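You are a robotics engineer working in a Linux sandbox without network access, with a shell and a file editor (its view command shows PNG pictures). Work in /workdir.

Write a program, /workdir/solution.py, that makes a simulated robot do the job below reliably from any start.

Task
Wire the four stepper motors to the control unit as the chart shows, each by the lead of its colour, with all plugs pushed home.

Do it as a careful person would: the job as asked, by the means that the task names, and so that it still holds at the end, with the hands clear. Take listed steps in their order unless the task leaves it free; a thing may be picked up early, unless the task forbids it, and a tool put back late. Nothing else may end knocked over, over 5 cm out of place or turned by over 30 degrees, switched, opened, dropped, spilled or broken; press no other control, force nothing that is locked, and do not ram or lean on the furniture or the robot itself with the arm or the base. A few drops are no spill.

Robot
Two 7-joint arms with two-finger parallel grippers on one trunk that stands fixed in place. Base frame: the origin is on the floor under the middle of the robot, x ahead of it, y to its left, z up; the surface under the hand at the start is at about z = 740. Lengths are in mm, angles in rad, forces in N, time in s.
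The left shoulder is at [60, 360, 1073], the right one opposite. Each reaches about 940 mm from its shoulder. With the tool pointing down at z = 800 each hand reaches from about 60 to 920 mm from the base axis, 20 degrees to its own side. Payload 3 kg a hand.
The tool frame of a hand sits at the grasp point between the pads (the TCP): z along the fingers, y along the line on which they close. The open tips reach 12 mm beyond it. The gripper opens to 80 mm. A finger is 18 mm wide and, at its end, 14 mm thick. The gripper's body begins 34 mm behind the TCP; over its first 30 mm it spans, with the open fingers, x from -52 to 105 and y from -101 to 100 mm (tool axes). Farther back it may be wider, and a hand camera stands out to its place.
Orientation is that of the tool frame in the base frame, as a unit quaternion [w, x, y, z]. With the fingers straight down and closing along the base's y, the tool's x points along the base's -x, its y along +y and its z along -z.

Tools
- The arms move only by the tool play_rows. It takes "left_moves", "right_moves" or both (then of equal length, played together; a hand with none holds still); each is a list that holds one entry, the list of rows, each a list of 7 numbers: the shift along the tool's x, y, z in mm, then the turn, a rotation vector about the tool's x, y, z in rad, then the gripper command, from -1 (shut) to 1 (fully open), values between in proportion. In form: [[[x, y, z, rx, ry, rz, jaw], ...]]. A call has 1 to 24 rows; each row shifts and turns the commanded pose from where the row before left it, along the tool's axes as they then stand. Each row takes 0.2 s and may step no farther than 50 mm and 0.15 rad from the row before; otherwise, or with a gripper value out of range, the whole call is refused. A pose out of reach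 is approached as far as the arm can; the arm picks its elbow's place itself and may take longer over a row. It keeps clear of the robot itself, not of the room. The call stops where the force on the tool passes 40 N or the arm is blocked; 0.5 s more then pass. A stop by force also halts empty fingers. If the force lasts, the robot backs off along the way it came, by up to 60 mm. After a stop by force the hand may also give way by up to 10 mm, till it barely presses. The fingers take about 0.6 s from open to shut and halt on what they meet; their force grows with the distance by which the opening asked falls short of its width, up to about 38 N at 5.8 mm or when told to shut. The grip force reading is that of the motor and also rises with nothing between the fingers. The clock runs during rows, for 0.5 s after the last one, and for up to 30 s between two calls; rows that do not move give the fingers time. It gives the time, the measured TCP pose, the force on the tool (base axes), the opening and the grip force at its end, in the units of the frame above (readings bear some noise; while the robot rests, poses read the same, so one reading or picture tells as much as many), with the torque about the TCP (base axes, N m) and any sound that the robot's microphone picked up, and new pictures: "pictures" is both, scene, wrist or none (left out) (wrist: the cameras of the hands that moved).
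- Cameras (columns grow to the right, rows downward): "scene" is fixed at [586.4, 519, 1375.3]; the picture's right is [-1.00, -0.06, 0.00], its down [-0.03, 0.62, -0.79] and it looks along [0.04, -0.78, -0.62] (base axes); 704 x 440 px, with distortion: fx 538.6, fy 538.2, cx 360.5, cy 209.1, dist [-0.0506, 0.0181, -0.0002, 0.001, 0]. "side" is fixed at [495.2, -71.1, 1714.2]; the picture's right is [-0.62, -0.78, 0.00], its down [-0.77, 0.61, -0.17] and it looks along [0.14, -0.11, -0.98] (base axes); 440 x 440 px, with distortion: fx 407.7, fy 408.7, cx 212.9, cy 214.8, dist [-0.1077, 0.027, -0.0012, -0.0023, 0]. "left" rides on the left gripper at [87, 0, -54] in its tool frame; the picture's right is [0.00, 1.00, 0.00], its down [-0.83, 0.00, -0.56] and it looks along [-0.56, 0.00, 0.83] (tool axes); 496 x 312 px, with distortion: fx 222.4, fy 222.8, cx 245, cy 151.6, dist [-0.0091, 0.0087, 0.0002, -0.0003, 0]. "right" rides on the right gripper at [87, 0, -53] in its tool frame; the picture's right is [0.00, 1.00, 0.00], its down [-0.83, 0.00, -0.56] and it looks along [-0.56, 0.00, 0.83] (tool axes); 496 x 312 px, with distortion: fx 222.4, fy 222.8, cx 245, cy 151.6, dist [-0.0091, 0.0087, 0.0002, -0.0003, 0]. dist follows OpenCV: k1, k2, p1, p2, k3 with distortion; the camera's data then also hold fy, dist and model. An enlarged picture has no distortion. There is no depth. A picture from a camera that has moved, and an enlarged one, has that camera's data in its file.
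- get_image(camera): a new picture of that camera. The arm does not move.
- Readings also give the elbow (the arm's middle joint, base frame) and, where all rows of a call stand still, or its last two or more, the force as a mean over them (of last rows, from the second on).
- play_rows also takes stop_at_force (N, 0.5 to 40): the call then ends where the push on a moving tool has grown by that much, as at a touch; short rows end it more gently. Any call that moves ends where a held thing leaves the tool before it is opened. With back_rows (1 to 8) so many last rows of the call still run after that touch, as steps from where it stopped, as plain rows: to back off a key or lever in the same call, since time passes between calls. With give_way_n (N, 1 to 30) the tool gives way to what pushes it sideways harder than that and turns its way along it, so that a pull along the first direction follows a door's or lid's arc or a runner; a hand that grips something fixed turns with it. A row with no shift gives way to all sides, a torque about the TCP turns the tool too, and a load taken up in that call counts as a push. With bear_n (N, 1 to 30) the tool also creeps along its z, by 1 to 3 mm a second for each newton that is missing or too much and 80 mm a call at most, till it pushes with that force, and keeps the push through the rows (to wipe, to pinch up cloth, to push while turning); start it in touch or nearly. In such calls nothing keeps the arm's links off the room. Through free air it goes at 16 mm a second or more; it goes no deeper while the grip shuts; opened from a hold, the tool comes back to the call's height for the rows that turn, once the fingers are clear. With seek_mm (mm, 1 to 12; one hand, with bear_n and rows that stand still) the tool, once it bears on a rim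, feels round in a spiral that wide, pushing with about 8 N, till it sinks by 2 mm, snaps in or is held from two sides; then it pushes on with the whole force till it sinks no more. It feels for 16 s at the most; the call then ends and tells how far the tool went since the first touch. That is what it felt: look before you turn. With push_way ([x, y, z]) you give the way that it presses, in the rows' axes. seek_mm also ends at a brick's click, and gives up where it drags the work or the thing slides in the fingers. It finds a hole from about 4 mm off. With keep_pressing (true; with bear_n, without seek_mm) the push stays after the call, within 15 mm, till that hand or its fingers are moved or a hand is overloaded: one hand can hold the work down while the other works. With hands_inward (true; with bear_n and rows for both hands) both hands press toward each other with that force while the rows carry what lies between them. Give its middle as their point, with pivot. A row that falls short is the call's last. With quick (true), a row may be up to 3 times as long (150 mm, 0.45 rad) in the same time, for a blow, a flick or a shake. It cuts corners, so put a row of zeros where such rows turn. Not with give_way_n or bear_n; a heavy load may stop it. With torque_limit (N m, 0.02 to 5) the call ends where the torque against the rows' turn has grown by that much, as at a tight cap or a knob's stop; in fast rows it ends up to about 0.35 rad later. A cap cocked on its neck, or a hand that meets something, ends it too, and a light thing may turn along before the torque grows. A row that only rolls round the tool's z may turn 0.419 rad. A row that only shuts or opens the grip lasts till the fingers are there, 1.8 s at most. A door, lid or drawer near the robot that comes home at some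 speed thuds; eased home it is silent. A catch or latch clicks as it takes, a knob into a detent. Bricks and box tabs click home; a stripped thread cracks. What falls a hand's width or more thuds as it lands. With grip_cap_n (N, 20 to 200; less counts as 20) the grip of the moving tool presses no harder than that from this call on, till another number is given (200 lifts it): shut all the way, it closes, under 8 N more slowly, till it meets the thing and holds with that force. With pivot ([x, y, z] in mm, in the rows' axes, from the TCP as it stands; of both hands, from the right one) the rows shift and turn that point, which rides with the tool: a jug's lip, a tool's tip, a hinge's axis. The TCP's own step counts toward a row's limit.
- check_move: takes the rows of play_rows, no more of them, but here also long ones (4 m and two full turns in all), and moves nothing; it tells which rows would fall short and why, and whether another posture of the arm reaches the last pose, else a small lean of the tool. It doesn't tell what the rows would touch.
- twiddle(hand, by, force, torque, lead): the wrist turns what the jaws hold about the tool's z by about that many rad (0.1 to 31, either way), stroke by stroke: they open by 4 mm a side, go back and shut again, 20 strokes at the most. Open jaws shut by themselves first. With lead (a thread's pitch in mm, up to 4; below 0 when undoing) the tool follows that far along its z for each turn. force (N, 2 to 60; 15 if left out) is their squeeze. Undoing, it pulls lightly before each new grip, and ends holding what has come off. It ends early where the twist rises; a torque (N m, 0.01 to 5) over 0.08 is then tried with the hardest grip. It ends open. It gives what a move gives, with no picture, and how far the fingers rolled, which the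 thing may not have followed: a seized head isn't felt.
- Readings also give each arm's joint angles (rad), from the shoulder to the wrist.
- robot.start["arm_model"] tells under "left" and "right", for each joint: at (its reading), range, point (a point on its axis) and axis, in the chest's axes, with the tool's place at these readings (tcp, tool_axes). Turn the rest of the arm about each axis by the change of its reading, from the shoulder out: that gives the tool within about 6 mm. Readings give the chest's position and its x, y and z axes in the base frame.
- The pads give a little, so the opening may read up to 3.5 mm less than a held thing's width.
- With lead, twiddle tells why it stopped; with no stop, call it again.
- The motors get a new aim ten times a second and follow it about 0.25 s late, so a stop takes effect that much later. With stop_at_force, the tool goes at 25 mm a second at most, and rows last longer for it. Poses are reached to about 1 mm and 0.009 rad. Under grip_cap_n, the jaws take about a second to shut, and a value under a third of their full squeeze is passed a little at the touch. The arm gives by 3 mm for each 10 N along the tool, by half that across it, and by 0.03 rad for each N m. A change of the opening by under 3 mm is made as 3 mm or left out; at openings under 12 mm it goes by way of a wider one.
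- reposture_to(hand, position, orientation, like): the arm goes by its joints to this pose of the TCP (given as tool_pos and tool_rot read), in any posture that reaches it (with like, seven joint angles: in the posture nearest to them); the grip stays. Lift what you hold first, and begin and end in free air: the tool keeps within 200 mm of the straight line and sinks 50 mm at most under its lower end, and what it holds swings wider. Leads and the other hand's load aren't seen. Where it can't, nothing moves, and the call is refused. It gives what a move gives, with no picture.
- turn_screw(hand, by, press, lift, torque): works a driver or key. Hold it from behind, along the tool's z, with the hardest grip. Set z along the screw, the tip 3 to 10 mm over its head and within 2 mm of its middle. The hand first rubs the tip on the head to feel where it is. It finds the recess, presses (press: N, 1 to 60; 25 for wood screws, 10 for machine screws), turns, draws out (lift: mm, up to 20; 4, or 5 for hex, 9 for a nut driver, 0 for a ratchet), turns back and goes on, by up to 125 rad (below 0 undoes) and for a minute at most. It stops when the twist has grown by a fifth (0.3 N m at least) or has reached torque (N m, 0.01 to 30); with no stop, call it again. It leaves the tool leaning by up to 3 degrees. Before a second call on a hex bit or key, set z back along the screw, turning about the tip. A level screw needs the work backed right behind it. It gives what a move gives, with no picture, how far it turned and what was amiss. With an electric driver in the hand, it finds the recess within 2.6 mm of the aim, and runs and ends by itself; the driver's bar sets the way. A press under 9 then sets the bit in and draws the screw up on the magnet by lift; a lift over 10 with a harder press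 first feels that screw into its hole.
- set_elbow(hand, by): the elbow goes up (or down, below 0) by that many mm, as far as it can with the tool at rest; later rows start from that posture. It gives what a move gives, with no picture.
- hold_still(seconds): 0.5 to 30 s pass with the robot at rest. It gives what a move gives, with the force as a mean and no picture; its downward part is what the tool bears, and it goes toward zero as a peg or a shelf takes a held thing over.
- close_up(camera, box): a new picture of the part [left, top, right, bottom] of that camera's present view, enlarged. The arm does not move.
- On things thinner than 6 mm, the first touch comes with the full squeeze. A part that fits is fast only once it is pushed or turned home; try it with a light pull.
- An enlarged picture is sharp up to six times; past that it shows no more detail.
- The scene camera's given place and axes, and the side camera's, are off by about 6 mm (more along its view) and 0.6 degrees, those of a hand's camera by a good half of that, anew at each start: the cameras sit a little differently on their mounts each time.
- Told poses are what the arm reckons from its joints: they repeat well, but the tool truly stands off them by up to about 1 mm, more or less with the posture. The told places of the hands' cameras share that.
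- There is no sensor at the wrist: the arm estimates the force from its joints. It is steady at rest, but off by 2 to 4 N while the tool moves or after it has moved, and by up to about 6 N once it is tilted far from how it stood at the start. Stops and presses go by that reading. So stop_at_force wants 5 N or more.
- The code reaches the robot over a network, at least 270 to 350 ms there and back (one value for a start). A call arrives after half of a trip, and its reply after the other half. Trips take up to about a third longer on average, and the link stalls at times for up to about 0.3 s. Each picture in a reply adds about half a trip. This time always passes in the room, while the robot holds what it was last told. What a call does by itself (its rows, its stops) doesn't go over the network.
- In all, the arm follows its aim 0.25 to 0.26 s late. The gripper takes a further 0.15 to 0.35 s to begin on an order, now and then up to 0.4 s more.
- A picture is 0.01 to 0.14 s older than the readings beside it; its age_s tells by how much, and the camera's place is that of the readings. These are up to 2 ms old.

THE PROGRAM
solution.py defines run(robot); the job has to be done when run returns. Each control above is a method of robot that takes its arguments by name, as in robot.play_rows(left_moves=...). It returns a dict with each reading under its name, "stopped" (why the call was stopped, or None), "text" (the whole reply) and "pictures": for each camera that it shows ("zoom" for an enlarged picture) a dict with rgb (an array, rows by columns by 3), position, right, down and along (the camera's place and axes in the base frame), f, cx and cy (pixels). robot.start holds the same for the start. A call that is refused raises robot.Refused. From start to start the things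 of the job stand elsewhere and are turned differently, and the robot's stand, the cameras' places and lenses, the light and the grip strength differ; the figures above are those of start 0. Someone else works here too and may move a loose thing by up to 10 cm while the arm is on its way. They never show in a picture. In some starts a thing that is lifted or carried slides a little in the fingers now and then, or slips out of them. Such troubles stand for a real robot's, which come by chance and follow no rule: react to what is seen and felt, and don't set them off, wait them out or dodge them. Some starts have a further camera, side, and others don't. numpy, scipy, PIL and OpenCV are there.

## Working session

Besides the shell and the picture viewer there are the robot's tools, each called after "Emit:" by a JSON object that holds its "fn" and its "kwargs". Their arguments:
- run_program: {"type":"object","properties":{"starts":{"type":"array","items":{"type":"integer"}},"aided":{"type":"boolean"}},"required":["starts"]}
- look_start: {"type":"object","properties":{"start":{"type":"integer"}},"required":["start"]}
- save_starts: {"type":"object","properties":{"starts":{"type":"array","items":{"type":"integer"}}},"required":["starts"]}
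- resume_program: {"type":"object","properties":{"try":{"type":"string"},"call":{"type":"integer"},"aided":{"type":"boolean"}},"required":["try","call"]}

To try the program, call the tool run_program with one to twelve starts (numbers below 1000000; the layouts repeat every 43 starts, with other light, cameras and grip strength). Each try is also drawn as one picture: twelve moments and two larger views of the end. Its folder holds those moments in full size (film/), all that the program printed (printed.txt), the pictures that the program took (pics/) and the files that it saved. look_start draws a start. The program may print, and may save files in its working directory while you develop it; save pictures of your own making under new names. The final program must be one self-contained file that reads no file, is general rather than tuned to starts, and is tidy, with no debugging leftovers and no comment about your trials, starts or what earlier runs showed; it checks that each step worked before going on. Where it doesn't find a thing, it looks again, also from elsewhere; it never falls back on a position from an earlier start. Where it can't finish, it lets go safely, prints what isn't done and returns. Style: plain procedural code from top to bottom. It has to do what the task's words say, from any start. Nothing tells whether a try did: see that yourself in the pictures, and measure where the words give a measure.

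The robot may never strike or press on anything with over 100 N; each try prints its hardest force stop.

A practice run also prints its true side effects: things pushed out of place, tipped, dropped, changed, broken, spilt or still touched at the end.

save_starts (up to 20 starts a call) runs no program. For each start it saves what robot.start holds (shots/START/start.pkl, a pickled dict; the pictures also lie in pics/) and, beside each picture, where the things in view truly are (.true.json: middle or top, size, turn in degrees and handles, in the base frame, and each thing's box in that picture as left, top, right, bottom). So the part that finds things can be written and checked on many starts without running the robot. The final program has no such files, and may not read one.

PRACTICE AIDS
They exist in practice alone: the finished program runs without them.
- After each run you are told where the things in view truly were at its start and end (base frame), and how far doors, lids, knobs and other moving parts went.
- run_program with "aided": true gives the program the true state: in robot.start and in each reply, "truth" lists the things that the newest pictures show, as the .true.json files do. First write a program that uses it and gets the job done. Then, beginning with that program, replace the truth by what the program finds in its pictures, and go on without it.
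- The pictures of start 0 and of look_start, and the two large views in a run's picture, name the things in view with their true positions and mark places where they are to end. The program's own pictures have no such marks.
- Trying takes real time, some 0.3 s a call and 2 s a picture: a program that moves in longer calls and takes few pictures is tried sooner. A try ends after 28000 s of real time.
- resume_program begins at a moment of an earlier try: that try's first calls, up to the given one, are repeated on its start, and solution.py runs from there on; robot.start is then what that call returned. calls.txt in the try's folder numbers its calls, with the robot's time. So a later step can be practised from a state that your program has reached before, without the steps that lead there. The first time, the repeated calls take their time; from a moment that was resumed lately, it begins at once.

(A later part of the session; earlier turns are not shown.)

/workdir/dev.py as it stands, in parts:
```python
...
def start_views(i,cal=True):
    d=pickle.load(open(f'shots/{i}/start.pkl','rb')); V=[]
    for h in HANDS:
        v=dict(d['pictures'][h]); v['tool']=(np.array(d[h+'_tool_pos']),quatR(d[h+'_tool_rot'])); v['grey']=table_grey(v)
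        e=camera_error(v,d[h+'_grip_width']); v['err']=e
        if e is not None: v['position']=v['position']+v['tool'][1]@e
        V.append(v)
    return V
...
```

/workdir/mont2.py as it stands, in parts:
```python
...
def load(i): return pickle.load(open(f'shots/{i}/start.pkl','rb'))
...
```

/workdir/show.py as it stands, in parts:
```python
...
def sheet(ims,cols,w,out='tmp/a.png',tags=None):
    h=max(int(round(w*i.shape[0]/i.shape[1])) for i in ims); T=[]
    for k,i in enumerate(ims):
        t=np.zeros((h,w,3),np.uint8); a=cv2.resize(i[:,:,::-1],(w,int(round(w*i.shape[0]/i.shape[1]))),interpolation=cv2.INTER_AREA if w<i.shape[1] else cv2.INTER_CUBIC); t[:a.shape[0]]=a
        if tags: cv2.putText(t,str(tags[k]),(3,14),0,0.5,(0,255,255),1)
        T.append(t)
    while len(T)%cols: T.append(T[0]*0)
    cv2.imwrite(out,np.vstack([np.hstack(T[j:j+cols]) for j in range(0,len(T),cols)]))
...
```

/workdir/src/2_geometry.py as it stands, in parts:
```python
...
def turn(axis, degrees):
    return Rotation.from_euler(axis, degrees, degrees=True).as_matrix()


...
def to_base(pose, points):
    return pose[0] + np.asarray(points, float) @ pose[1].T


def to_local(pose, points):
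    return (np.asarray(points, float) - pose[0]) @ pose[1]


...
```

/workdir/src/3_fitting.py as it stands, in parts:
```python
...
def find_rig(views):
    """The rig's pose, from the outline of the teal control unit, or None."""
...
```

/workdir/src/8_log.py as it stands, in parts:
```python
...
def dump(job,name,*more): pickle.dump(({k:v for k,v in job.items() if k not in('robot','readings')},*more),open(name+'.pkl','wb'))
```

```bash
cd /workdir && cat src/5_survey.py src/6_grasp.py src/7_handling.py src/8_log.py
```

```text
# ---------------------------------------------------------------- surveying the leads

def survey_views(job, stops):
    """Pictures of the table in front of the rig. A stop gives both hands' place in rig axes and their tilt."""
    for hand in HANDS:
        aim_jaws(job, hand, 80)
        if tool_pose(job, hand)[0][2] < TABLE_Z + CLEAR_HEIGHT - 5:
            move(job, {hand: [raised(tool_pose(job, hand), CLEAR_HEIGHT)]})
    views = []
    for x, y, height, tilt in stops:
        views += look_from(job, {hand: compose(job["rig"], (np.array([x, y + 165. * SIDE[hand], height]),
                                                            hand_rotation(0, tilt))) for hand in HANDS})
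    return views


def visible(view, pixels):
    """Whether pixels lie in a hand camera's picture, off the open fingers."""
    return in_picture(view, pixels, 1) & ((pixels[..., 1] < 200) | (abs(pixels[..., 0] - view["cx"]) < 70))


def mean_over_views(views, layer, points):
    total, count = 0., 0.
    for view in views:
        pixels = project(view, points)
        seen = visible(view, pixels)
        total, count = total + seen * sample(view["layers"][layer], pixels), count + seen
    return total / np.maximum(count, 2)


def read_table(job, views):
    """Find the table's front edge and any yellow line that is painted on it."""
    for view in views:
        saturation = cv2.cvtColor(cv2.GaussianBlur(balanced(view), (0, 0), 1), cv2.COLOR_RGB2HSV)[..., 1]
        view["layers"] = {"yellow": np.float32(colour_masks(view)["yellow"]), "floor": np.float32(saturation > .3)}
    xs, ys = np.arange(-265., -10), np.arange(-400., 400)
    points = to_base(job["rig"], lattice(xs, ys, (0,)))
    floor = np.percentile(mean_over_views(views, "floor", points).reshape(len(xs), -1)[:, 150:600], 15, axis=1) > .3
    floor &= xs < -100
    job["table_edge"] = xs[floor].max() if floor.any() else xs[0]
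    yellow = mean_over_views(views, "yellow", points).reshape(len(xs), -1)[xs > job["table_edge"]]
    job["paint"] = ys[ndimage.binary_dilation(ndimage.binary_opening(np.median(yellow, axis=0) > .3, np.ones(9)), np.ones(9))]


def add_layers(job, view):
    """Give a view the maps that the search for plugs and cables reads."""
    masks = colour_masks(view)
    masks["dark"] = cv2.GaussianBlur(balanced(view), (0, 0), .6).max(axis=2) < .55
    if len(job["paint"]):
        line = lattice(np.arange(job["table_edge"], 150, .5), np.arange(job["paint"].min(), job["paint"].max(), .5), (0,))
        pixels = project(view, to_base(job["rig"], line)).round().astype(int)
        pixels = pixels[in_picture(view, pixels)]
        masks["yellow"][pixels[:, 1], pixels[:, 0]] = False
    view["layers"] = {name: cv2.GaussianBlur(np.float32(mask), (0, 0), .8) for name, mask in masks.items()}
    for colour in LEADS:
        view["layers"]["thick " + colour] = cv2.GaussianBlur(np.float32(masks[colour]), (0, 0), 3)
    view["layers"]["gap"] = cv2.distanceTransform(np.uint8(~np.any([masks[colour] for colour in LEADS], axis=0)), cv2.DIST_L2, 5)


def occupied_space(job, views):
    """Points in front of the rig that every view shows in some lead's colour, and the colour of each."""
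    points = to_base(job["rig"], lattice(np.arange(job["table_edge"] + 2, 4, 2), np.arange(-420, 360, 2), np.arange(2, 62, 3)))
    count = np.zeros(len(points))
    for view in views:
        pixels = project(view, points)
        seen = visible(view, pixels)
        keep = ~seen | (sample(view["layers"]["gap"], pixels) < 1.3)
        points, count = points[keep], (count + seen)[keep]
    points = points[count >= 2]
    shares = np.array([mean_over_views(views, colour, points) for colour in LEADS])
    sure = shares.max(axis=0) > .4
    return points[sure], np.array(LEADS)[shares.argmax(axis=0)[sure]]


def plug_likeness(views, colour, centres, rotations):
    """How well the views show a loose plug with its body's middle at each centre, turned in each way."""
    parts = ((colour, 1., lattice((-10, 0, 10), (-5, 5), (0,))), ("white", .6, lattice((19, 21), (-3, 3), (2,))),
             ("dark", .25, lattice((-17, -20), (0,), (1,))), (colour, -.6, lattice((-8, 8), (-16, 16), (0,))))
    return sum(weight * mean_over_views(views, layer, centres[:, None, None] + points @ rotations.transpose(0, 2, 1)).mean(axis=-1)
               for layer, weight, points in parts)


def find_plugs(job, views, colour, points):
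    """The poses of a lead's loose plugs, the clearest first."""
    thickness = mean_over_views(views, "thick " + colour, points)
    points, thickness = points[thickness > .55], thickness[thickness > .55]
    rotations = np.array([turn("z", yaw) @ turn("y", pitch) for yaw in range(0, 360, 12) for pitch in (-25, 0, 25)])
    taken = [body_middle(socket_pose(job, socket)) for socket in job["plugged"]]
    plugs = []
    while len(points):
        middle = points[thickness.argmax()]
        apart = np.linalg.norm((points - middle) * [1, 1, .6], axis=1) > 14
        points, thickness = points[apart], thickness[apart]
        centres = middle + lattice(*[(-4, 0, 4)] * 2, (-4, 0, 4))
        centres[:, 2] = np.maximum(centres[:, 2], TABLE_Z + 6.5)
        likeness = plug_likeness(views, colour, centres, rotations) - .05 * abs(rotations[:, 2, 0])
        i, k = np.unravel_index(likeness.argmax(), likeness.shape)
        guess = centres[i] + 13 * rotations[k][:, 0], rotations[k]
        near = [view for view in views if visible(view, project(view, to_base(guess, [[10, 0, 0], [-26, 0, 0]]))).all()]
        if likeness[i, k] < 1. or not near or any(np.linalg.norm(centres[i] - other) < 8 for other in taken):
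            continue
        pose, body_share, nose_share = fit_plug(near, colour, guess, (4, 4, 4, 12, 12, 12), (5, 4, 3, 2), .7)
        quality = plug_likeness(views, colour, body_middle(pose)[None], pose[1][None])[0, 0] + body_share + nose_share / 2
        if quality > 2. and body_share > .55:
            plugs.append((quality, pose))
    found = []
    for _, pose in sorted(plugs, key=lambda plug: -plug[0]):
        if all(np.linalg.norm(body_middle(pose) - other) > 12 for other in taken):
            taken.append(body_middle(pose))
            found.append(pose)
    return found


def body_middle(plug):
    return to_base(plug, [-13, 0, 0])


def fit_plug(views, colour, guess, spread, reaches, noise):
    """A plug's pose, and the share of its body's and its nose's outline that fits."""
    pose, shares = fit_pose(guess, spread, lambda at, reach: [
        edge for view in views for edge in plug_edges(view, at, reach, colour)], reaches, noise)
    return pose, np.mean(shares[::2]), np.mean(shares[1::2])


def socket_pose(job, socket):
    return compose(job["rig"], (np.array([0., job["socket_y"][socket], SOCKET_Z]), np.eye(3)))


def read_scene(job, views):
    if "paint" not in job:
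        job["rig"] = refit_rig(views, job["rig"], (4, 3, 2)) or job["rig"]
        read_table(job, views)
    for view in views:
        add_layers(job, view)
    points, colours = occupied_space(job, views)
    plugs = {colour: find_plugs(job, views, colour, points[colours == colour]) for colour in LEADS}
    return {"views": views, "points": points, "colours": colours, "plugs": plugs}


def survey(job):
    return read_scene(job, survey_views(job, SURVEY_STOPS))


# ---------------------------------------------------------------- choosing a grasp

HAND_BODY = np.vstack([lattice((-19, 0, 19), np.linspace(-97, 97, 21), (-35,)), lattice((-21, 21), (-101, 101), (-44,)),
                       lattice((-30, 30), np.linspace(-95, 95, 11), (-90,)),
                       lattice((-52, -40, -29), (-17, 0, 17), (-46,)),
                       lattice((96,), (-13, 13), (-50,)), lattice((77, 109), (-13, 13), (-64,))])


def finger_points(width):
    half = np.vstack([lattice((-8.5, 8.5), (0, 14), (12,)), lattice((-9.5, 9.5), (0, 14.5), (10, -6)),
                      lattice((-10.5, 10.5), (26,), (-25,))]) + [0, width / 2, 0]
    return np.vstack([half, half * [1, -1, 1]])


def rig_boxes(job):
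    """What the hand must stay clear of, as the lower and upper corners of boxes in rig axes."""
    boxes = [((-1, -250, -50), (70, 250, 11)), ((0, -97, -50), UNIT_BOX[1])]
    for y in MOTOR_Y:
        boxes += [((0, y - 13, -50), (16, y + 13, 53)), ((14, y - 22, -50), (58, y + 22, 68)),
                  ((26, y - 9, -50), (46, y + 9, 96))]
    for socket in job["plugged"]:
        boxes.append(((-34, job["socket_y"][socket] - 8, -50), (0, job["socket_y"][socket] + 8, SOCKET_Z + 6.5)))
    return np.array(boxes, float)


def rig_clearance(job, tool, width):
    points = to_local(job["rig"], to_base(tool, np.vstack([HAND_BODY, finger_points(width)])))[:, None]
    boxes = rig_boxes(job)
    return np.maximum(boxes[:, 0] - points, points - boxes[:, 1]).max(axis=2).min()


def reach_margin(hand, tool):
    """How far the arm is from being stretched out, in mm; below zero also where the wrist can't turn so far."""
    shoulder = np.array([60., 360. * SIDE[hand], 1073.])
    offset = to_base(tool, [0, 0, -207]) - shoulder
    along = offset @ tool[1][:, 2]
    twist = wrap(SIDE[hand] * (heading(tool[1][:, 1]) - 90 - heading(offset)) + 45)
    return min(719 - np.hypot(np.sqrt(offset @ offset - along ** 2) - 88, along), 3 * (158 - abs(twist)))


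def upright(plug):
    """Of a plug's two poses that look the same, the one with its z up."""
    return plug if plug[1][2, 2] >= 0 else (plug[0], plug[1] @ turn("x", 180))


def foreign_points(scene, colour, plug):
    """Occupied points round a plug, without the plug itself and the start of its own cable."""
    local = to_local((body_middle(plug), turn("z", heading(plug[1][:, 0]))), scene["points"])
    own = (scene["colours"] == colour) & (abs(local[:, 1]) < 16) & (local[:, 0] > -40) & (local[:, 0] < 24) & (local[:, 2] < 24)
    return scene["points"][~own & (np.linalg.norm(local[:, :2], axis=1) < 70)]


def finger_crowding(points, tool, width):
    """How much of the ground that the open fingers come down on, and of the gap between them, is occupied."""
    tips = to_base(tool, [0, 0, 7])
    local = to_local((tips, turn("z", heading(tool[1][:, 1]) - 90)), points)
    side = width / 2 + 14.5 + np.clip(local[:, 2] - 13, 0, 11)
    inside = (abs(local[:, 0]) < 11) & (abs(local[:, 1]) < side) & (local[:, 2] > -9)
    return len(np.unique(np.floor(local[inside, :2] / 2), axis=0))


def plug_grasps(job, scene, colour, plug):
    """Ways to grip a plug's body with its nose away from the camera, as (cost, tool pose, opening), best first."""
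    points = foreign_points(scene, colour, plug)
    yaw, pitch = heading(plug[1][:, 0]), np.degrees(np.arcsin(plug[1][2, 0]))
    grasps = []
    for tilt, roll, skew in itertools.product((5, 11, 17), (0, -4, 4, -8, 8, -12, 12), (0, -12, 12, -24, 24)):
        width = 23 + abs(skew) * .42
        rotation = hand_rotation(yaw + skew, tilt + np.clip(pitch, -20, 6), roll)
        place = to_base(plug, [-13.8, 0, 0]) - 7 * rotation[:, 2]
        lift = max(0., TABLE_Z + .3 - to_base((place, rotation), finger_points(width))[:, 2].min())
        tool = place - lift * rotation[:, 2] / -rotation[2, 2], rotation
        clearance = rig_clearance(job, tool, width)
        if clearance > 2 and to_base(tool, HAND_BODY)[:, 2].min() > TABLE_Z + 19:
            cost = (abs(tilt - 11) / 6 + abs(roll) / 3 + abs(skew) / 8 + max(0., 5 - clearance) / 2
                    + finger_crowding(points, tool, width) / 3)
            grasps.append((cost, tool, width))
    return sorted(grasps, key=lambda grasp: grasp[0])


# ---------------------------------------------------------------- picking and plugging

PLUG_CORNERS = np.vstack([lattice((-26, 0), (-8, 8), (-6.5, 6.5)), [[NOSE_LENGTH, 0, 0]]])


def see_plug(job, hand, colour, plug):
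    """A loose plug's exact pose from close by, or None where it isn't there any more."""
    view = look_closely(job, hand, to_base(plug, PLUG_CORNERS), 9)
    fits = [fit_plug([view], colour, (plug[0], plug[1] @ turn("x", roll)), (3, 3, 3, 20, 10, 10), (5, 3, 2, 1, .5), .5)
            for roll in (0, 90)]
    pose, body_share, nose_share = max(fits, key=lambda fit: 2 * fit[1] + fit[2])
    log('see',colour,[(round(f[1],2),round(f[2],2)) for f in fits],show(job,pose),'was',show(job,plug))
    return upright(pose) if body_share > .45 else None


def see_held_plug(view, colour, held):
    """The pose of the held plug in tool axes, or None where no plug is seen between the fingers."""
    pose, body_share, nose_share = fit_plug([view], colour, compose(view["tool"], held), (4, 1, 3, 4, 8, 4),
                                            (3, 2, 1, .6, .4), .5)
    held = compose(inverse(view["tool"]), pose)
    log('held',held[0].round(1),Rotation.from_matrix(FINGERS_DOWN@held[1]).as_rotvec(degrees=True).round(1),round(body_share,2),round(nose_share,2))
    return held if body_share > .4 else None


def pick(job, scene, hand, colour, plug):
    """Grip a loose plug and lift it. Returns its pose in tool axes, or None."""
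    _, tool, width = next(grasp for grasp in plug_grasps(job, scene, colour, plug) if reach_margin(hand, grasp[1]) > 8)
    aim_jaws(job, hand, 44)
    travel(job, hand, raised(tool, CLEAR_HEIGHT - 5), settle=2)
    plug = see_plug(job, hand, colour, plug)
    if plug is None:
        return None
    grasps = [grasp for grasp in plug_grasps(job, scene, colour, plug) if reach_margin(hand, grasp[1]) > 4]
    if not grasps:
        return None
    cost, tool, width = grasps[0]
    log('grasp',round(cost,1),show(job,(tool[0],tool[1]@FINGERS_DOWN)),width,round(rig_clearance(job,tool,width),1))
    aim_jaws(job, hand, width)
    move(job, {hand: [raised(tool, CLEAR_HEIGHT - 5), (tool[0] + 24 * UP, tool[1])]}, speed=70., settle=1)
    move(job, {hand: [tool]}, speed=25., settle=1, stop_at_force=8)
    log('down',(tool_pose(job,hand)[0]-tool[0]).round(1),force(job,hand),job['readings']['stopped'])
    set_jaws(job, hand, 0)
    log('shut',opening(job,hand),job['readings'][hand+'_grasp_force'],force(job,hand))
    tool = tool_pose(job, hand)
    along = to_local(tool, plug[0]) * [1, 0, 1]
    held = along, FINGERS_DOWN @ turn("y", np.degrees(np.arcsin(plug[1][:, 0] @ tool[1][:, 2])))
    move(job, {hand: [raised(tool, CLEAR_HEIGHT - 5)]}, speed=70., settle=1)
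    return see_held_plug(look_closely(job, hand, to_base(compose(tool_pose(job, hand), held), PLUG_CORNERS), 4), colour, held)


def tool_for(target, held, offset):
    """The tool's pose that puts the held plug at an offset from a target pose."""
    return compose((to_base(target, offset), target[1]), inverse(held))


def see_socket(job, hand, colour, held, socket):
    """The held plug's pose in tool axes and the socket's pose, both from one picture; None for what isn't seen."""
    guess = socket_pose(job, socket)
    points = np.vstack([to_base(compose(tool_pose(job, hand), held), PLUG_CORNERS), to_base(guess, lattice((0,), (-7, 7), (-5, 5)))])
    view = look_closely(job, hand, points, 3)
    pose, (share,) = fit_pose(guess, (1, 3, 3, .2, .2, .2),
                              lambda at, reach: rim_edges(view, at, reach, socket not in PORT_Y), (3.5, 2, 1, .5), .5)
    log('socket',socket,to_local(guess,pose[0]).round(2),round(share,2))
    return see_held_plug(view, colour, held), pose if share > .6 else None


import pickle
def log(*a): print(*a)
def show(job,pose):
    p=compose(inverse(job['rig']),pose); return '(%.1f %.1f %.1f | %.0f %.0f %.0f)'%(*p[0],*Rotation.from_matrix(p[1]).as_euler('ZYX',degrees=True))
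def dump(job,name,*more): pickle.dump(({k:v for k,v in job.items() if k not in('robot','readings')},*more),open(name+'.pkl','wb'))
```

```bash
cd /workdir && cat dev.py dev_ins.py dev_survey.py t2.py show.py; nproc; free -g; ls runs runs/007_start1 runs/007_start1/pics | head -80; cat runs/007_start1/printed.txt; cat runs/007_start1/calls.txt | head -70
```

```text
import glob,pickle,json,numpy as np,cv2,time
exec(''.join(open(f).read() for f in sorted(glob.glob('src/[1-8]*.py'))))
from lib import quatR
from show import sheet
from geo import loadpic
def start_views(i,cal=True):
    d=pickle.load(open(f'shots/{i}/start.pkl','rb')); V=[]
    for h in HANDS:
        v=dict(d['pictures'][h]); v['tool']=(np.array(d[h+'_tool_pos']),quatR(d[h+'_tool_rot'])); v['grey']=table_grey(v)
        e=camera_error(v,d[h+'_grip_width']); v['err']=e
        if e is not None: v['position']=v['position']+v['tool'][1]@e
        V.append(v)
    return V
def draw(view,pose,shapes,im=None,col=(255,0,255)):
    im=view['rgb'].copy() if im is None else im
    for s in shapes: cv2.polylines(im,[(outline(view,pose,s,5)[2]*16).astype(np.int32)],True,col,1,cv2.LINE_AA,4)
    return im
def run(robot):
    job=new_job(robot); job['socket_y']=dict(PORT_Y,**dict(zip('ZXEY',MOTOR_Y)))
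    find_cameras_and_rig(job); sc=survey(job); h='right'
    move(job,{'left':[rest_pose('left')]})
    plug=upright(min(sc['plugs']['yellow'],key=lambda p:p[0][0]))
    held=pick(job,sc,h,'yellow',plug)
    travel(job,h,tool_for(socket_pose(job,'E'),held,[-24,0,-7]),speed=100,settle=3)
    held,sock=see_socket(job,h,'yellow',held,'E')
    def st(tag):
        r=job['readings']; p=compose(inverse(sock),compose(tool_pose(job,h),held)); print(tag,p[0].round(1),Rotation.from_matrix(p[1]).as_rotvec(degrees=True).round(1),force(job,h),r[h+'_wrist_torque'],r['stopped'],[l for l in r['text'].split('\n') if not l.startswith(('left','right','chest','t:'))])
    move(job,{h:[tool_for(sock,held,[-13,0,0])]},speed=30); st('pre')
    for k in range(2): play(job,{h:still_rows(job,h,1)}); st('still')
    for x in np.arange(-12,8,1.5):
        move(job,{h:[tool_for(sock,held,[x,0,0])]},speed=10); st(x)
        if job['readings']['stopped'] or force(job,h)[0]<-32: break
    v=look_closely(job,h,to_base(sock,PLUG_CORNERS),4); see_held_plug(v,'yellow',held)
    for x in (0,-1,-2):
        move(job,{h:[tool_for(sock,held,[x,0,0])]},speed=10); st(x)
    set_jaws(job,h,26); st('open')
    move(job,{h:[raised(tool_pose(job,h),85)]},speed=60,settle=2)
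    v=look_closely(job,h,to_base(sock,PLUG_CORNERS),6); p,a,b=fit_plug([v],'yellow',sock,(4,1,1,3,3,3),(3,2,1,.5),.5); print(to_local(sock,p[0]),a,b)
    sc=survey(job); print([show(job,p) for p in sc['plugs']['yellow']])
import pickle,time
def run(robot):
    job=new_job(robot); job['socket_y']=dict(PORT_Y,**dict(zip('ZXEY',MOTOR_Y)))
    print(find_cameras_and_rig(job),job['camera_error'],job['rig'][0])
    views=survey_views(job,SURVEY_STOPS)
    pickle.dump(({k:v for k,v in job.items() if k not in('robot','readings')},views),open('survey.pkl','wb'))
    t=time.time(); sc=read_scene(job,views); print(time.time()-t,job['rig'][0],job['table_edge'],job['paint'][[0,-1]],len(sc['points']))
    for c in LEADS:
        for p in sc['plugs'][c]: print(c,to_base(p,[-12.5,0,0]).round(1),Rotation.from_matrix(p[1]).as_euler('ZYX',degrees=True).round(0))
from dev import *
import sys
def topview(job,sc):
    im=np.full((290*2,790*2,3),90,np.uint8); P=to_local(job['rig'],sc['points'])
    px=lambda p:(int((365-p[1])*2),int((15-p[0])*2))
    for p,c in sorted(zip(P.tolist(),sc['colours']),key=lambda a:a[0][2]):
        col=np.array(dict(red=(1,0,0),green=(0,1,0),blue=(.2,.3,1),yellow=(1,1,0))[c])*min(255,130+3*p[2]); cv2.circle(im,px(p),2,col.tolist(),-1)
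    for c in LEADS:
        for p in sc['plugs'][c]: cv2.polylines(im,[np.array([px(q) for q in to_local(job['rig'],to_base(p,[[10,0,0],[0,8,0],[-26,8,0],[-26,-8,0],[0,-8,0]]))])],True,(255,255,255),1)
    cv2.line(im,px([0,250]),px([0,-250]),(0,0,0),2); cv2.line(im,px([job['table_edge'],400]),px([job['table_edge'],-400]),(0,0,0),2)
    return im
if __name__=='__main__':
  ims=[]
  for f in sys.argv[1:]:
    job,V=pickle.load(open(f,'rb')); t=time.time(); sc=read_scene(job,V); print(f,round(time.time()-t,1),job['table_edge'],len(sc['points']),[len(sc['plugs'][c]) for c in LEADS]); ims.append(topview(job,sc))
  sheet(ims,2,790)
import pickle,numpy as np,cv2,sys
def sheet(ims,cols,w,out='tmp/a.png',tags=None):
    h=max(int(round(w*i.shape[0]/i.shape[1])) for i in ims); T=[]
    for k,i in enumerate(ims):
        t=np.zeros((h,w,3),np.uint8); a=cv2.resize(i[:,:,::-1],(w,int(round(w*i.shape[0]/i.shape[1]))),interpolation=cv2.INTER_AREA if w<i.shape[1] else cv2.INTER_CUBIC); t[:a.shape[0]]=a
        if tags: cv2.putText(t,str(tags[k]),(3,14),0,0.5,(0,255,255),1)
        T.append(t)
    while len(T)%cols: T.append(T[0]*0)
    cv2.imwrite(out,np.vstack([np.hstack(T[j:j+cols]) for j in range(0,len(T),cols)]))
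if __name__=='__main__':
    o=pickle.load(open(sys.argv[1],'rb')); idx=eval(sys.argv[2]) if len(sys.argv)>2 else range(len(o))
    sheet([o[i][2]['rgb'] for i in idx],int(sys.argv[3]) if len(sys.argv)>3 else 3,int(sys.argv[4]) if len(sys.argv)>4 else 500,tags=[f'{i} {o[i][0]}' for i in idx])
2
               total        used        free      shared  buff/cache   available
Mem:               3           0           3           0           0           3
Swap:              0           0           0
runs:
003_start0
004_start0
005_start0
006_start0
006_start14
006_start18
006_start28
007_start1

runs/007_start1:
calls.txt
film
film.png
pics
printed.txt
solution.py

runs/007_start1/pics:
000_left.json
000_left.png
000_right.json
000_right.png
000_scene.json
000_scene.png
000_side.json
000_side.png
002_left.json
002_left.png
003_right.json
003_right.png
006_left.json
006_left.png
007_right.json
007_right.png
009_left.json
009_left.png
010_right.json
010_right.png
013_left.json
013_left.png
014_right.json
014_right.png
018_zoom.json
018_zoom.png
025_zoom.json
025_zoom.png
028_zoom.json
028_zoom.png
048_zoom.json
048_zoom.png
056_zoom.json
056_zoom.png
058_left.json
058_left.png
059_right.json
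059_right.png
062_left.json
062_left.png
063_right.json
063_right.png
065_left.json
065_left.png
066_right.json
066_right.png
see yellow [(np.float64(1.0), np.float64(1.0)), (np.float64(0.51), np.float64(0.5))] (-201.2 -91.4 4.5 | 95 -0 0) was (-201.2 -90.4 5.6 | 95 -1 0)
grasp 2.7 (-199.8 -106.5 11.3 | 95 -11 0) 23.0 95.6
down [0.2 0.1 0. ] [-0.8  0.5  1.4] None
shut 15.0 50.9 [ 0.8  0.2 -0.1]
held [-14.    0.3  10.2] [ 0.1 11.4  0.6] 0.89 1.0
socket E [ 1.16  0.71 -1.71] 1.0
held [-14.5   0.3  10.3] [-0.  10.3  0.9] 0.93 1.0
pre [-13.2   0.3   0.1] [-0.3 -0.1 -0. ] [-0.6 -0.6  0.1] [-0.06, -0.15, 0.05] None []
still [-12.9   0.5   0.8] [-0.3 -0.2 -0. ] [-0.9 -0.4 -0.4] [-0.06, -0.22, 0.07] None []
still [-12.9   0.5   0.7] [-0.3 -0.2 -0. ] [-0.8 -0.3 -0.5] [-0.05, -0.22, 0.07] None []
-12.0 [-12.6   0.3  -0.2] [ 0.3 -0.1  0. ] [-0.4 -0.2 -0.2] [-0.07, -0.18, 0.08] None []
-10.5 [-10.3  -0.8  -0.2] [-0.3  0.3 -0. ] [ 1.1 -0.1 -1.3] [-0.12, -0.07, -0.07] None []
-9.0 [-8.7  0.6 -0.2] [ 0.3 -0.2  0. ] [-0.9 -1.5 -0.2] [0.11, -0.13, 0.05] None []
-7.5 [-7.9 -0.6 -0. ] [-0.4  0.4 -0. ] [-1.7  0.7 -2.7] [-0.08, -0.12, 0.04] None []
-6.0 [-6.6  0.5 -0.3] [ 0.2 -0.1 -0.1] [-3.2 -0.3 -2.5] [-0.07, -0.06, 0.0] None []
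-4.5 [-6.3  0.3 -0.2] [0.3 0.  0. ] [-9.4 -1.  -0.9] [0.06, -0.1, 0.06] None []
-3.0 [-4.2  0.4 -0.2] [-0.4  0.4 -0.1] [-10.7  -1.2  -1.7] [-0.08, -0.1, -0.04] None []
-1.5 [-3.6  0.  -0.2] [-0.2 -0.1  0.4] [-17.3  -2.8   0.4] [-0.08, -0.04, 0.03] None []
0.0 [ 0.6 -0.  -0.2] [0.3 0.1 0. ] [-14.3   0.5  -1. ] [-0.14, -0.05, -0.01] None ['heard: snap']
1.5 [ 1.4  0.  -0.2] [0.3 0.  0.1] [-16.8  -0.5   0.1] [-0.17, -0.06, 0.08] None []
3.0 [ 1.4  0.1 -0.2] [-0.3  0.  -0.1] [-20.1  -2.5   1. ] [-0.06, -0.16, 0.29] None []
4.5 [ 1.6  0.  -0.3] [-0.3 -0.2  0.2] [-29.9  -2.7   2.6] [-0.08, -0.16, 0.16] None []
6.0 [ 1.6  0.  -0.4] [-0.1  0.4  0.3] [-6.7 -1.3  0.9] [-0.15, -0.07, 0.07] stopped in row 3 (right hand): the force on the tool passed its limit at 41 N (the readings are from after the stop); the commanded pose is now the measured one ['stops so far: 1, the hardest at 41 N', 'stopped in row 3 (right hand): the force on the tool passed its limit at 41 N (the readings are from after the stop); the commanded pose is now the measured one']
held [-13.9   0.4  10.2] [ 0.  11.5  0.9] 0.87 0.0
0 [ 1.6  0.1 -0.3] [0.1 0.1 0.1] [ 2.3  0.7 -1.5] [-0.08, -0.01, 0.07] None ['stops so far: 1, the hardest at 41 N']
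-1 [ 1.5  0.  -0.4] [ 0.1 -0.1 -0.1] [ 8.   0.2 -3.1] [-0.05, -0.05, 0.07] None ['stops so far: 1, the hardest at 41 N']
-2 [-1.3 -0.4 -0.5] [ 0.2 -0.1  0. ] [11.1  0.6 -5.2] [-0.01, -0.09, -0.03] None ['stops so far: 1, the hardest at 41 N']
open [-5.5  0.7 -0.2] [ 0.1  0.  -0.1] [ 0.4 -0.5 -0.1] [0.06, 0.04, 0.12] None ['stops so far: 1, the hardest at 41 N']
[-4.49940382 -0.27347805 -0.36809718] 1.0 0.13636363636363635
['(-157.4 -82.7 5.7 | 114 -1 -2)', '(-2.7 -149.9 39.3 | 2 -18 -1)']
1 1.9 s play_rows
2 2.2 s get_image
3 2.8 s get_image
4 5.8 s play_rows
5 6.2 s get_image
6 6.8 s get_image
7 9.3 s play_rows
8 9.6 s get_image
9 10.2 s get_image
10 12.4 s play_rows
11 12.7 s get_image
12 13.2 s get_image
13 21.0 s play_rows
14 25.9 s play_rows
15 26.2 s close_up
16 28.5 s play_rows
17 30.6 s play_rows
18 32.1 s play_rows
19 34.3 s play_rows
20 34.7 s close_up
21 39.7 s play_rows
22 40.0 s close_up
23 41.8 s play_rows
24 42.9 s play_rows
25 44.0 s play_rows
26 45.1 s play_rows
27 46.5 s play_rows
28 47.5 s play_rows
29 48.6 s play_rows
30 49.9 s play_rows
31 51.1 s play_rows
32 52.4 s play_rows
33 53.8 s play_rows
34 55.0 s play_rows
35 56.0 s play_rows
36 57.1 s play_rows
37 58.4 s play_rows
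38 59.8 s play_rows
39 60.1 s close_up
40 61.5 s play_rows
41 62.9 s play_rows
42 64.1 s play_rows
43 65.8 s play_rows
44 68.0 s play_rows
45 68.3 s close_up
46 70.8 s play_rows
47 71.2 s get_image
48 71.8 s get_image
49 74.1 s play_rows
50 74.5 s get_image
51 75.1 s get_image
52 77.4 s play_rows
53 77.7 s get_image
54 78.3 s get_image
```

View /workdir/start0/pics/000_scene.png

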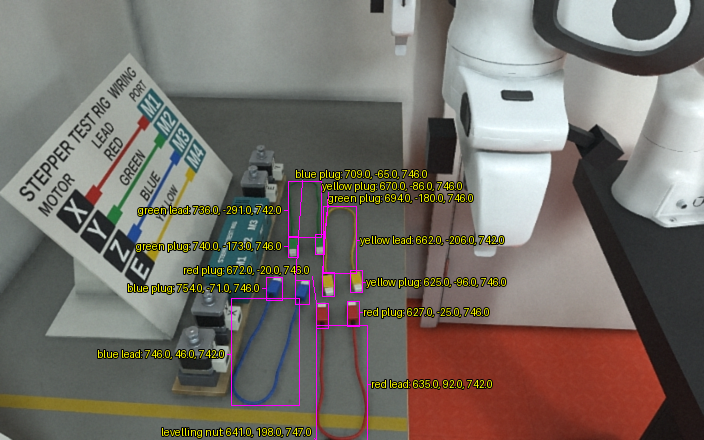

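```bash
cd /workdir && python3 -c "
import json,glob
f=sorted(glob.glob('shots/1/pics/*.true.json')); print(f)
d=json.load(open(f[0])); print(json.dumps(d)[:2500])"
```

```text
['shots/1/pics/000_left.true.json', 'shots/1/pics/000_right.true.json', 'shots/1/pics/000_scene.true.json', 'shots/1/pics/000_side.true.json']
{"time_s": 0.0, "things": [{"name": "red lead", "centre": [627.0, 118.0, 742.0], "corners": [[616.0, 195.0, 742.0], [593.0, 27.0, 746.0], [639.0, 22.0, 746.0], [661.0, 183.0, 742.0]], "top_z": 746.0, "box": [117, 121, 218, 157]}, {"name": "red plug", "centre": [591.0, 6.0, 746.0], "size": [16.0, 13.0, 45.0], "yaw": 174.0, "tilt": 90, "foot_top_z": [740.0, 753.0], "box": [88, 115, 118, 128]}, {"name": "red plug", "centre": [637.0, 1.0, 746.0], "size": [16.0, 13.0, 45.0], "yaw": 174.0, "tilt": 90, "foot_top_z": [740.0, 753.0], "box": [95, 138, 123, 150]}, {"name": "green lead", "centre": [703.0, -231.0, 742.0], "corners": [[699.0, -134.0, 746.0], [669.0, -302.0, 742.0], [710.0, -310.0, 742.0], [744.0, -143.0, 746.0]], "top_z": 746.0, "box": [-15, 157, 57, 188]}, {"name": "green plug", "centre": [703.0, -113.0, 746.0], "size": [16.0, 13.0, 45.0], "yaw": -11.0, "tilt": 90, "foot_top_z": [740.0, 753.0], "box": [50, 166, 77, 177]}, {"name": "green plug", "centre": [748.0, -122.0, 746.0], "size": [16.0, 13.0, 45.0], "yaw": -11.0, "tilt": 90, "foot_top_z": [740.0, 753.0], "box": [56, 183, 81, 194]}, {"name": "blue lead", "centre": [736.0, 114.0, 742.0], "corners": [[724.0, 193.0, 742.0], [702.0, 23.0, 746.0], [747.0, 18.0, 746.0], [763.0, 184.0, 742.0]], "top_z": 746.0, "box": [132, 171, 221, 196]}, {"name": "blue plug", "centre": [699.0, 2.0, 746.0], "size": [16.0, 13.0, 45.0], "yaw": 173.0, "tilt": 90, "foot_top_z": [740.0, 753.0], "box": [107, 165, 132, 176]},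 {"name": "blue plug", "centre": [745.0, -4.0, 746.0], "size": [16.0, 13.0, 45.0], "yaw": 173.0, "tilt": 90, "foot_top_z": [740.0, 753.0], "box": [112, 182, 136, 192]}, {"name": "yellow lead", "centre": [616.0, -246.0, 742.0], "corners": [[631.0, -151.0, 746.0], [585.0, -154.0, 746.0], [603.0, -323.0, 742.0], [639.0, -323.0, 742.0]], "top_z": 746.0, "box": [-15, 116, 23, 145]}, {"name": "yellow plug", "centre": [583.0, -133.0, 746.0], "size": [16.0, 13.0, 45.0], "yaw": 5.0, "tilt": 90, "foot_top_z": [740.0, 753.0], "box": [4, 110, 35, 123]}, {"name": "yellow plug", "centre": [629.0, -129.0, 746.0], "size": [16.0, 13.0, 45.0], "yaw": 5.0, "tilt": 90, "foot_top_z": [740.0, 753.0], "box": [22, 134, 51, 146]}, {"name": "levelling nut", "centre": [641.0, 298.0, 747.0], "size": [34.0, 34.0, 14.0], "yaw": 0.0, "tilt": 0, "foot_top_z": [740.0, 754.0], "box": [262, 138, 281, 157]}, {"name": "levelling nut", "centre": [641.0, 373.0, 747.0], "size": [34.0, 34.0, 14.0], "yaw": 0.0, "tilt": 0, "foot_top_z": [740.0, 754
```

```bash
cd /workdir && cat > tall.py <<'EOF'
from dev import *
rigs={}
ims=[]
for i in range(32):
    V=start_views(i); rig=find_rig(V); rigs[i]=rig
    th={}
    for f in glob.glob(f'shots/{i}/pics/*.true.json'):
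        for t in json.load(open(f))['things']: th[(t['name'],tuple(t['centre']))]=t
    im=np.full((290,800,3),90,np.uint8)
    if rig is None: rig=(np.array([784,-30,740.]),np.eye(3)); print(i,'norig')
    px=lambda p:(int(400-p[1]),int(20-p[0]))
    for t in th.values():
        c=t['name'].split()[0]; col=dict(red=(255,0,0),green=(0,255,0),blue=(60,100,255),yellow=(255,255,0)).get(c,(200,200,200))
        if t['name'].endswith('lead'):
            cv2.polylines(im,[np.array([px(q) for q in to_local(rig,t['corners'])])],True,col,1)
        elif t['name'].endswith('plug'):
            p=(np.array(t['centre']),turn('z',t['yaw']))
            cv2.fillPoly(im,[np.array([px(q) for q in to_local(rig,to_base(p,[[8,22,0],[-8,22,0],[-8,-22,0],[8,-22,0]]))])],col)
            if t['centre'][2]>748 or t['tilt']<85: cv2.putText(im,'%d'%(t['centre'][2]-740),px(to_local(rig,t['centre'])),0,.6,(255,255,255),2)
        elif 'nut' in t['name']: cv2.circle(im,px(to_local(rig,t['centre'])),17,col,-1)
    cv2.line(im,px([0,250]),px([0,-250]),(0,0,0),2); cv2.line(im,px([-238,400]),px([-238,-400]),(0,0,0),1)
    for y in (220,150,66,22,-22,-66,-150,-220): cv2.circle(im,px([5,y]),5,(255,255,255),-1)
    cv2.putText(im,'%d y=%d'%(i,rig[0][1]),(5,280),0,1,(255,255,255),2); cv2.rectangle(im,(0,0),(799,289),(0,0,0),2)
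    ims.append(im)
pickle.dump(rigs,open('tmp/rigs.pkl','wb'))
sheet(ims,4,480)
EOF
python3 tall.py
```

```text
(no output)
```

View /workdir/tmp/a.png

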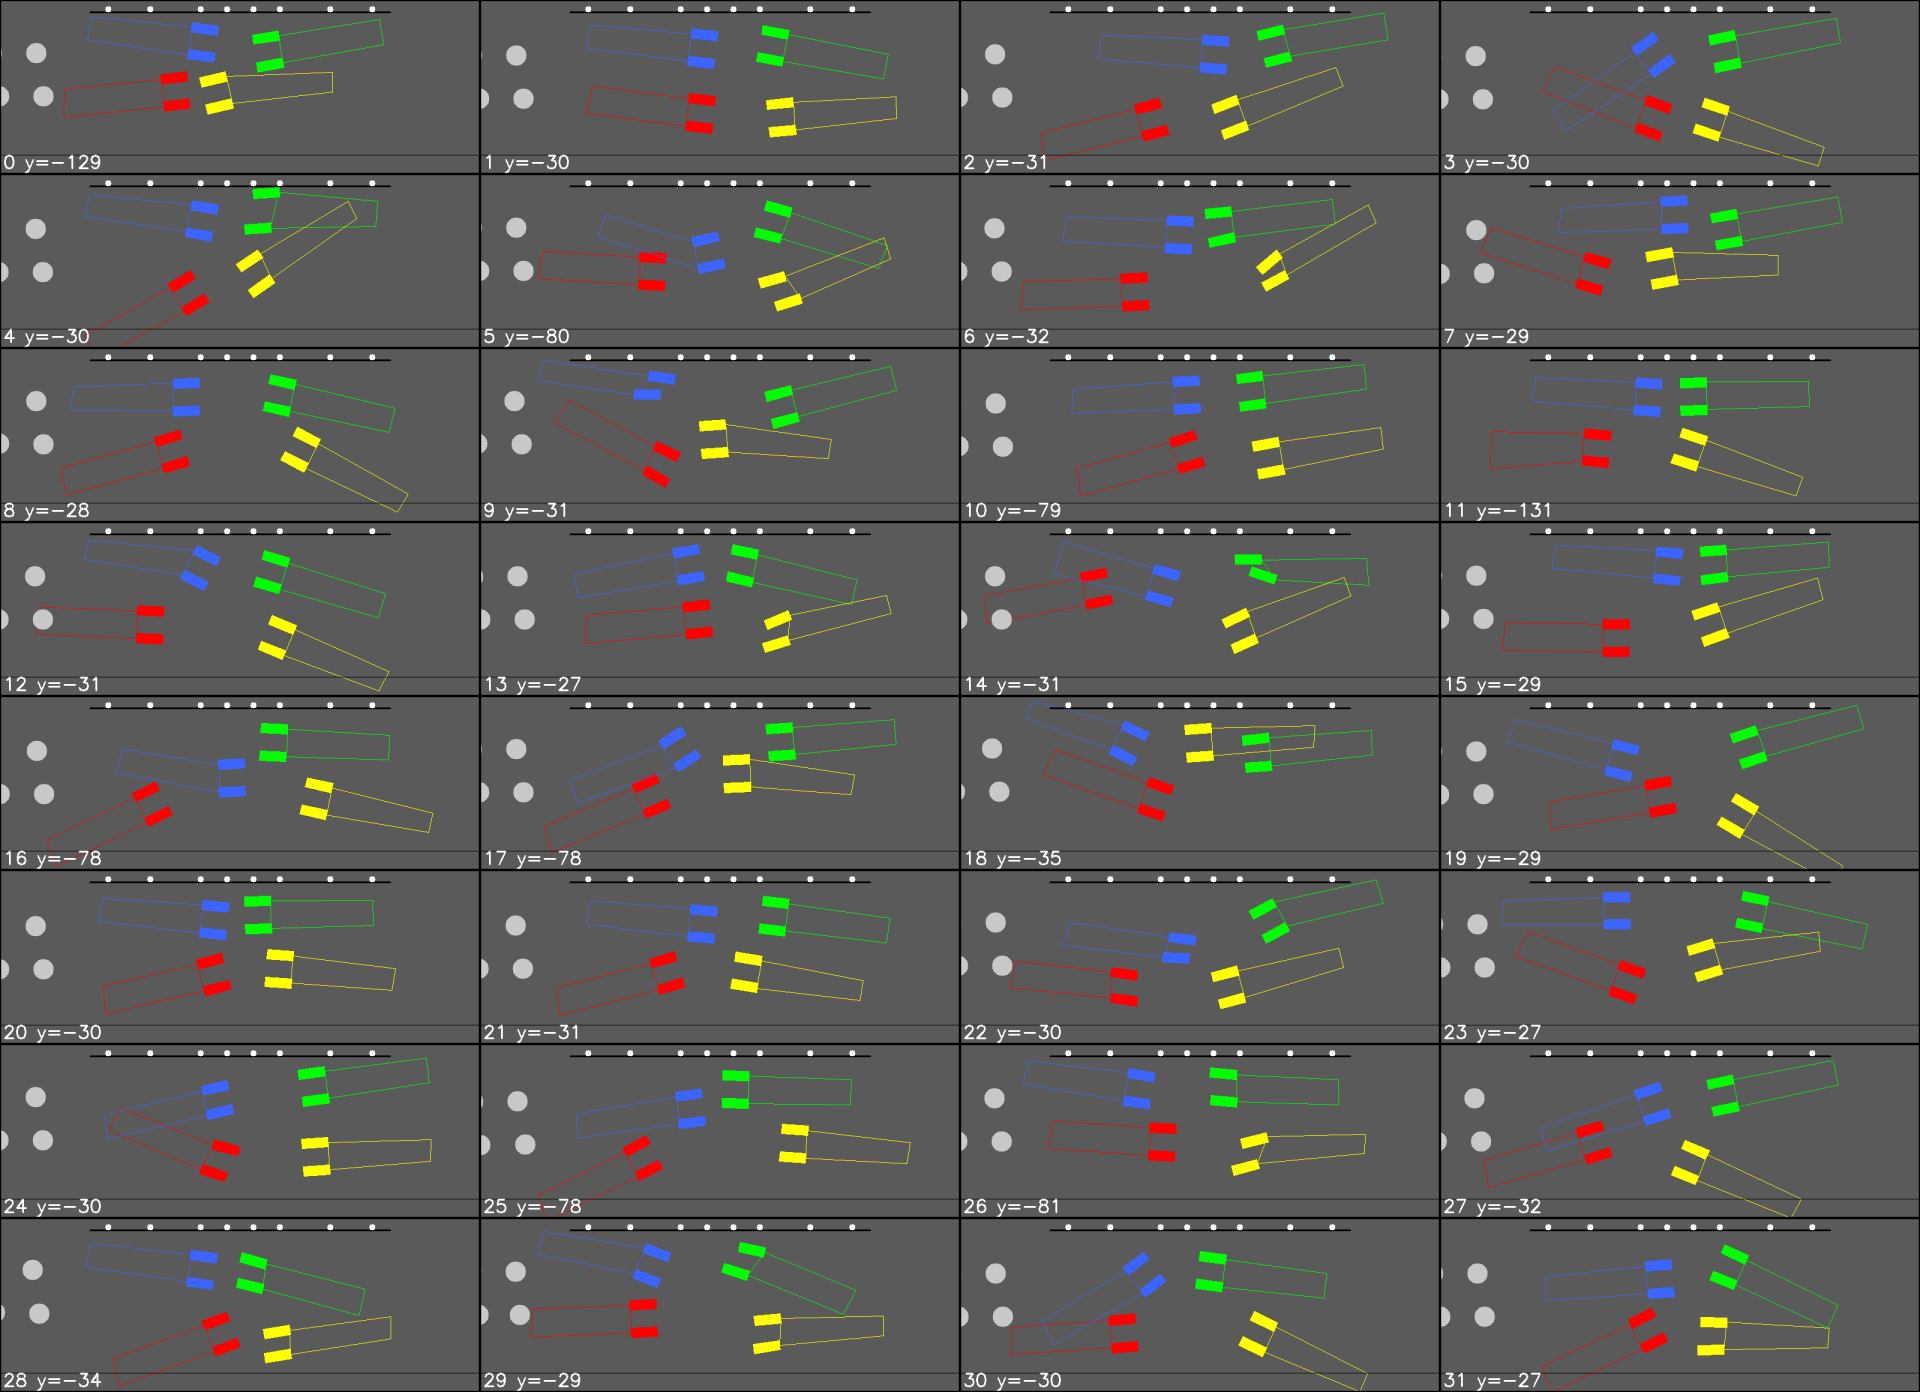

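```bash
cd /workdir && df -h . | tail -1; du -sh runs/007_start1; cat geo.py | head -30; cat runs/007_start1/pics/002_left.json; echo; python3 - <<'EOF'
import pickle
d=pickle.load(open('shots/1/start.pkl','rb')); print(d.keys()); print(d['arm_model']['left'])
EOF
```

```text
/dev/vda        252G  1.6G   80G   2% /
9.3M	runs/007_start1
import numpy as np, cv2, pickle, json
def project(c,P):
    d=np.asarray(P,float)-c['position']; z=d@c['along']; x=d@c['right']/z; y=d@c['down']/z
    if 'dist' in c:
        k1,k2,p1,p2,k3=c['dist']; r=x*x+y*y; s=1+k1*r+k2*r*r
        x,y=x*s+2*p1*x*y+p2*(r+2*x*x), y*s+p1*(r+2*y*y)+2*p2*x*y
    return np.stack([c['cx']+c['f']*x, c['cy']+c.get('fy',c['f'])*y],-1)
def ray(c,uv):
    uv=np.asarray(uv,float); K=np.array([[c['f'],0,c['cx']],[0,c.get('fy',c['f']),c['cy']],[0,0,1]])
    n=cv2.undistortPoints(uv.reshape(-1,1,2),K,np.array(c.get('dist',[0]*5),float)).reshape(uv.shape)
    d=n[...,:1]*c['right']+n[...,1:]*c['down']+c['along']; return d/np.linalg.norm(d,axis=-1,keepdims=True)
def tri(obs):
    A=np.zeros((3,3));b=np.zeros(3)
    for c,uv in obs:
        d=ray(c,uv); M=np.eye(3)-np.outer(d,d); A+=M; b+=M@c['position']
    P=np.linalg.solve(A,b); return P,[np.round(project(c,P)-uv,1) for c,uv in obs]
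def loadpic(path):
    c={k:(np.array(v) if isinstance(v,list) else v) for k,v in json.load(open(path+'.json')).items()}
    c['rgb']=cv2.imread(path+'.png')[:,:,::-1].copy(); return c
def warp(c,O,U,V,nu,nv):
    g=np.asarray(O,float)+np.arange(nu)[None,:,None]*np.asarray(U,float)+np.arange(nv)[:,None,None]*np.asarray(V,float)
    uv=project(c,g).astype(np.float32); return cv2.remap(c['rgb'],uv[...,0],uv[...,1],cv2.INTER_CUBIC)
{"position": [472.1, 119.7, 1044.5], "right": [-0.0013, 1.0, -0.0009], "down": [0.8269, 0.0016, 0.5625], "along": [0.5625, -0.0, -0.8269], "f": 222.4, "cx": 245.0, "cy": 151.6, "fy": 222.8, "dist": [-0.0091, 0.0087, 0.0002, -0.0003, 0], "model": "radial", "age_s": 0.044}
dict_keys(['stopped', 'text', 't', 'left_tool_pos', 'left_tool_rot', 'left_contact_force', 'left_wrist_torque', 'left_grip_width', 'left_grasp_force', 'left_joint angles', 'left_elbow', 'right_tool_pos', 'right_tool_rot', 'right_contact_force', 'right_wrist_torque', 'right_grip_width', 'right_grasp_force', 'right_joint angles', 'right_elbow', 'chest position', 'chest axes', 'pictures', 'arm_model'])
{'at': [0.11275, -0.20298, 0.12339, 2.40384, 0.03054, 0.93916, 0.21572], 'range': [[-2.86234, 2.86234], [-1.72788, 1.72788], [-2.86234, 2.86234], [0.10472, 3.03687], [-2.86234, 2.86234], [-0.57596, 3.12414], [-3.64774, 2.07694]], 'point': [[60.0, 360.0, 0.0], [60.0, 360.0, 0.0], [-3.3, 367.2, 309.5], [75.2, 348.1, 326.0], [425.1, 268.9, 166.0], [425.1, 268.9, 166.0], [511.1, 250.1, 59.0]], 'axis': [[0.0, 0.0, -1.0], [0.1124, 0.9937, 0.0], [0.2004, -0.0227, -0.9795], [0.2314, 0.9725, 0.0248], [-0.7886, 0.1726, 0.5902], [0.2139, 0.9769, 0.0002], [-0.0005, -0.0001, 1.0]], 'slides': [False, False, False, False, False, False, False], 'tcp': [511.1, 250.1, -41.0], 'tool_axes': [[-1.0, -0.0001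, -0.0005], [-0.0001, 1.0, 0.0001], [0.0005, 0.0001, -1.0]]}
```

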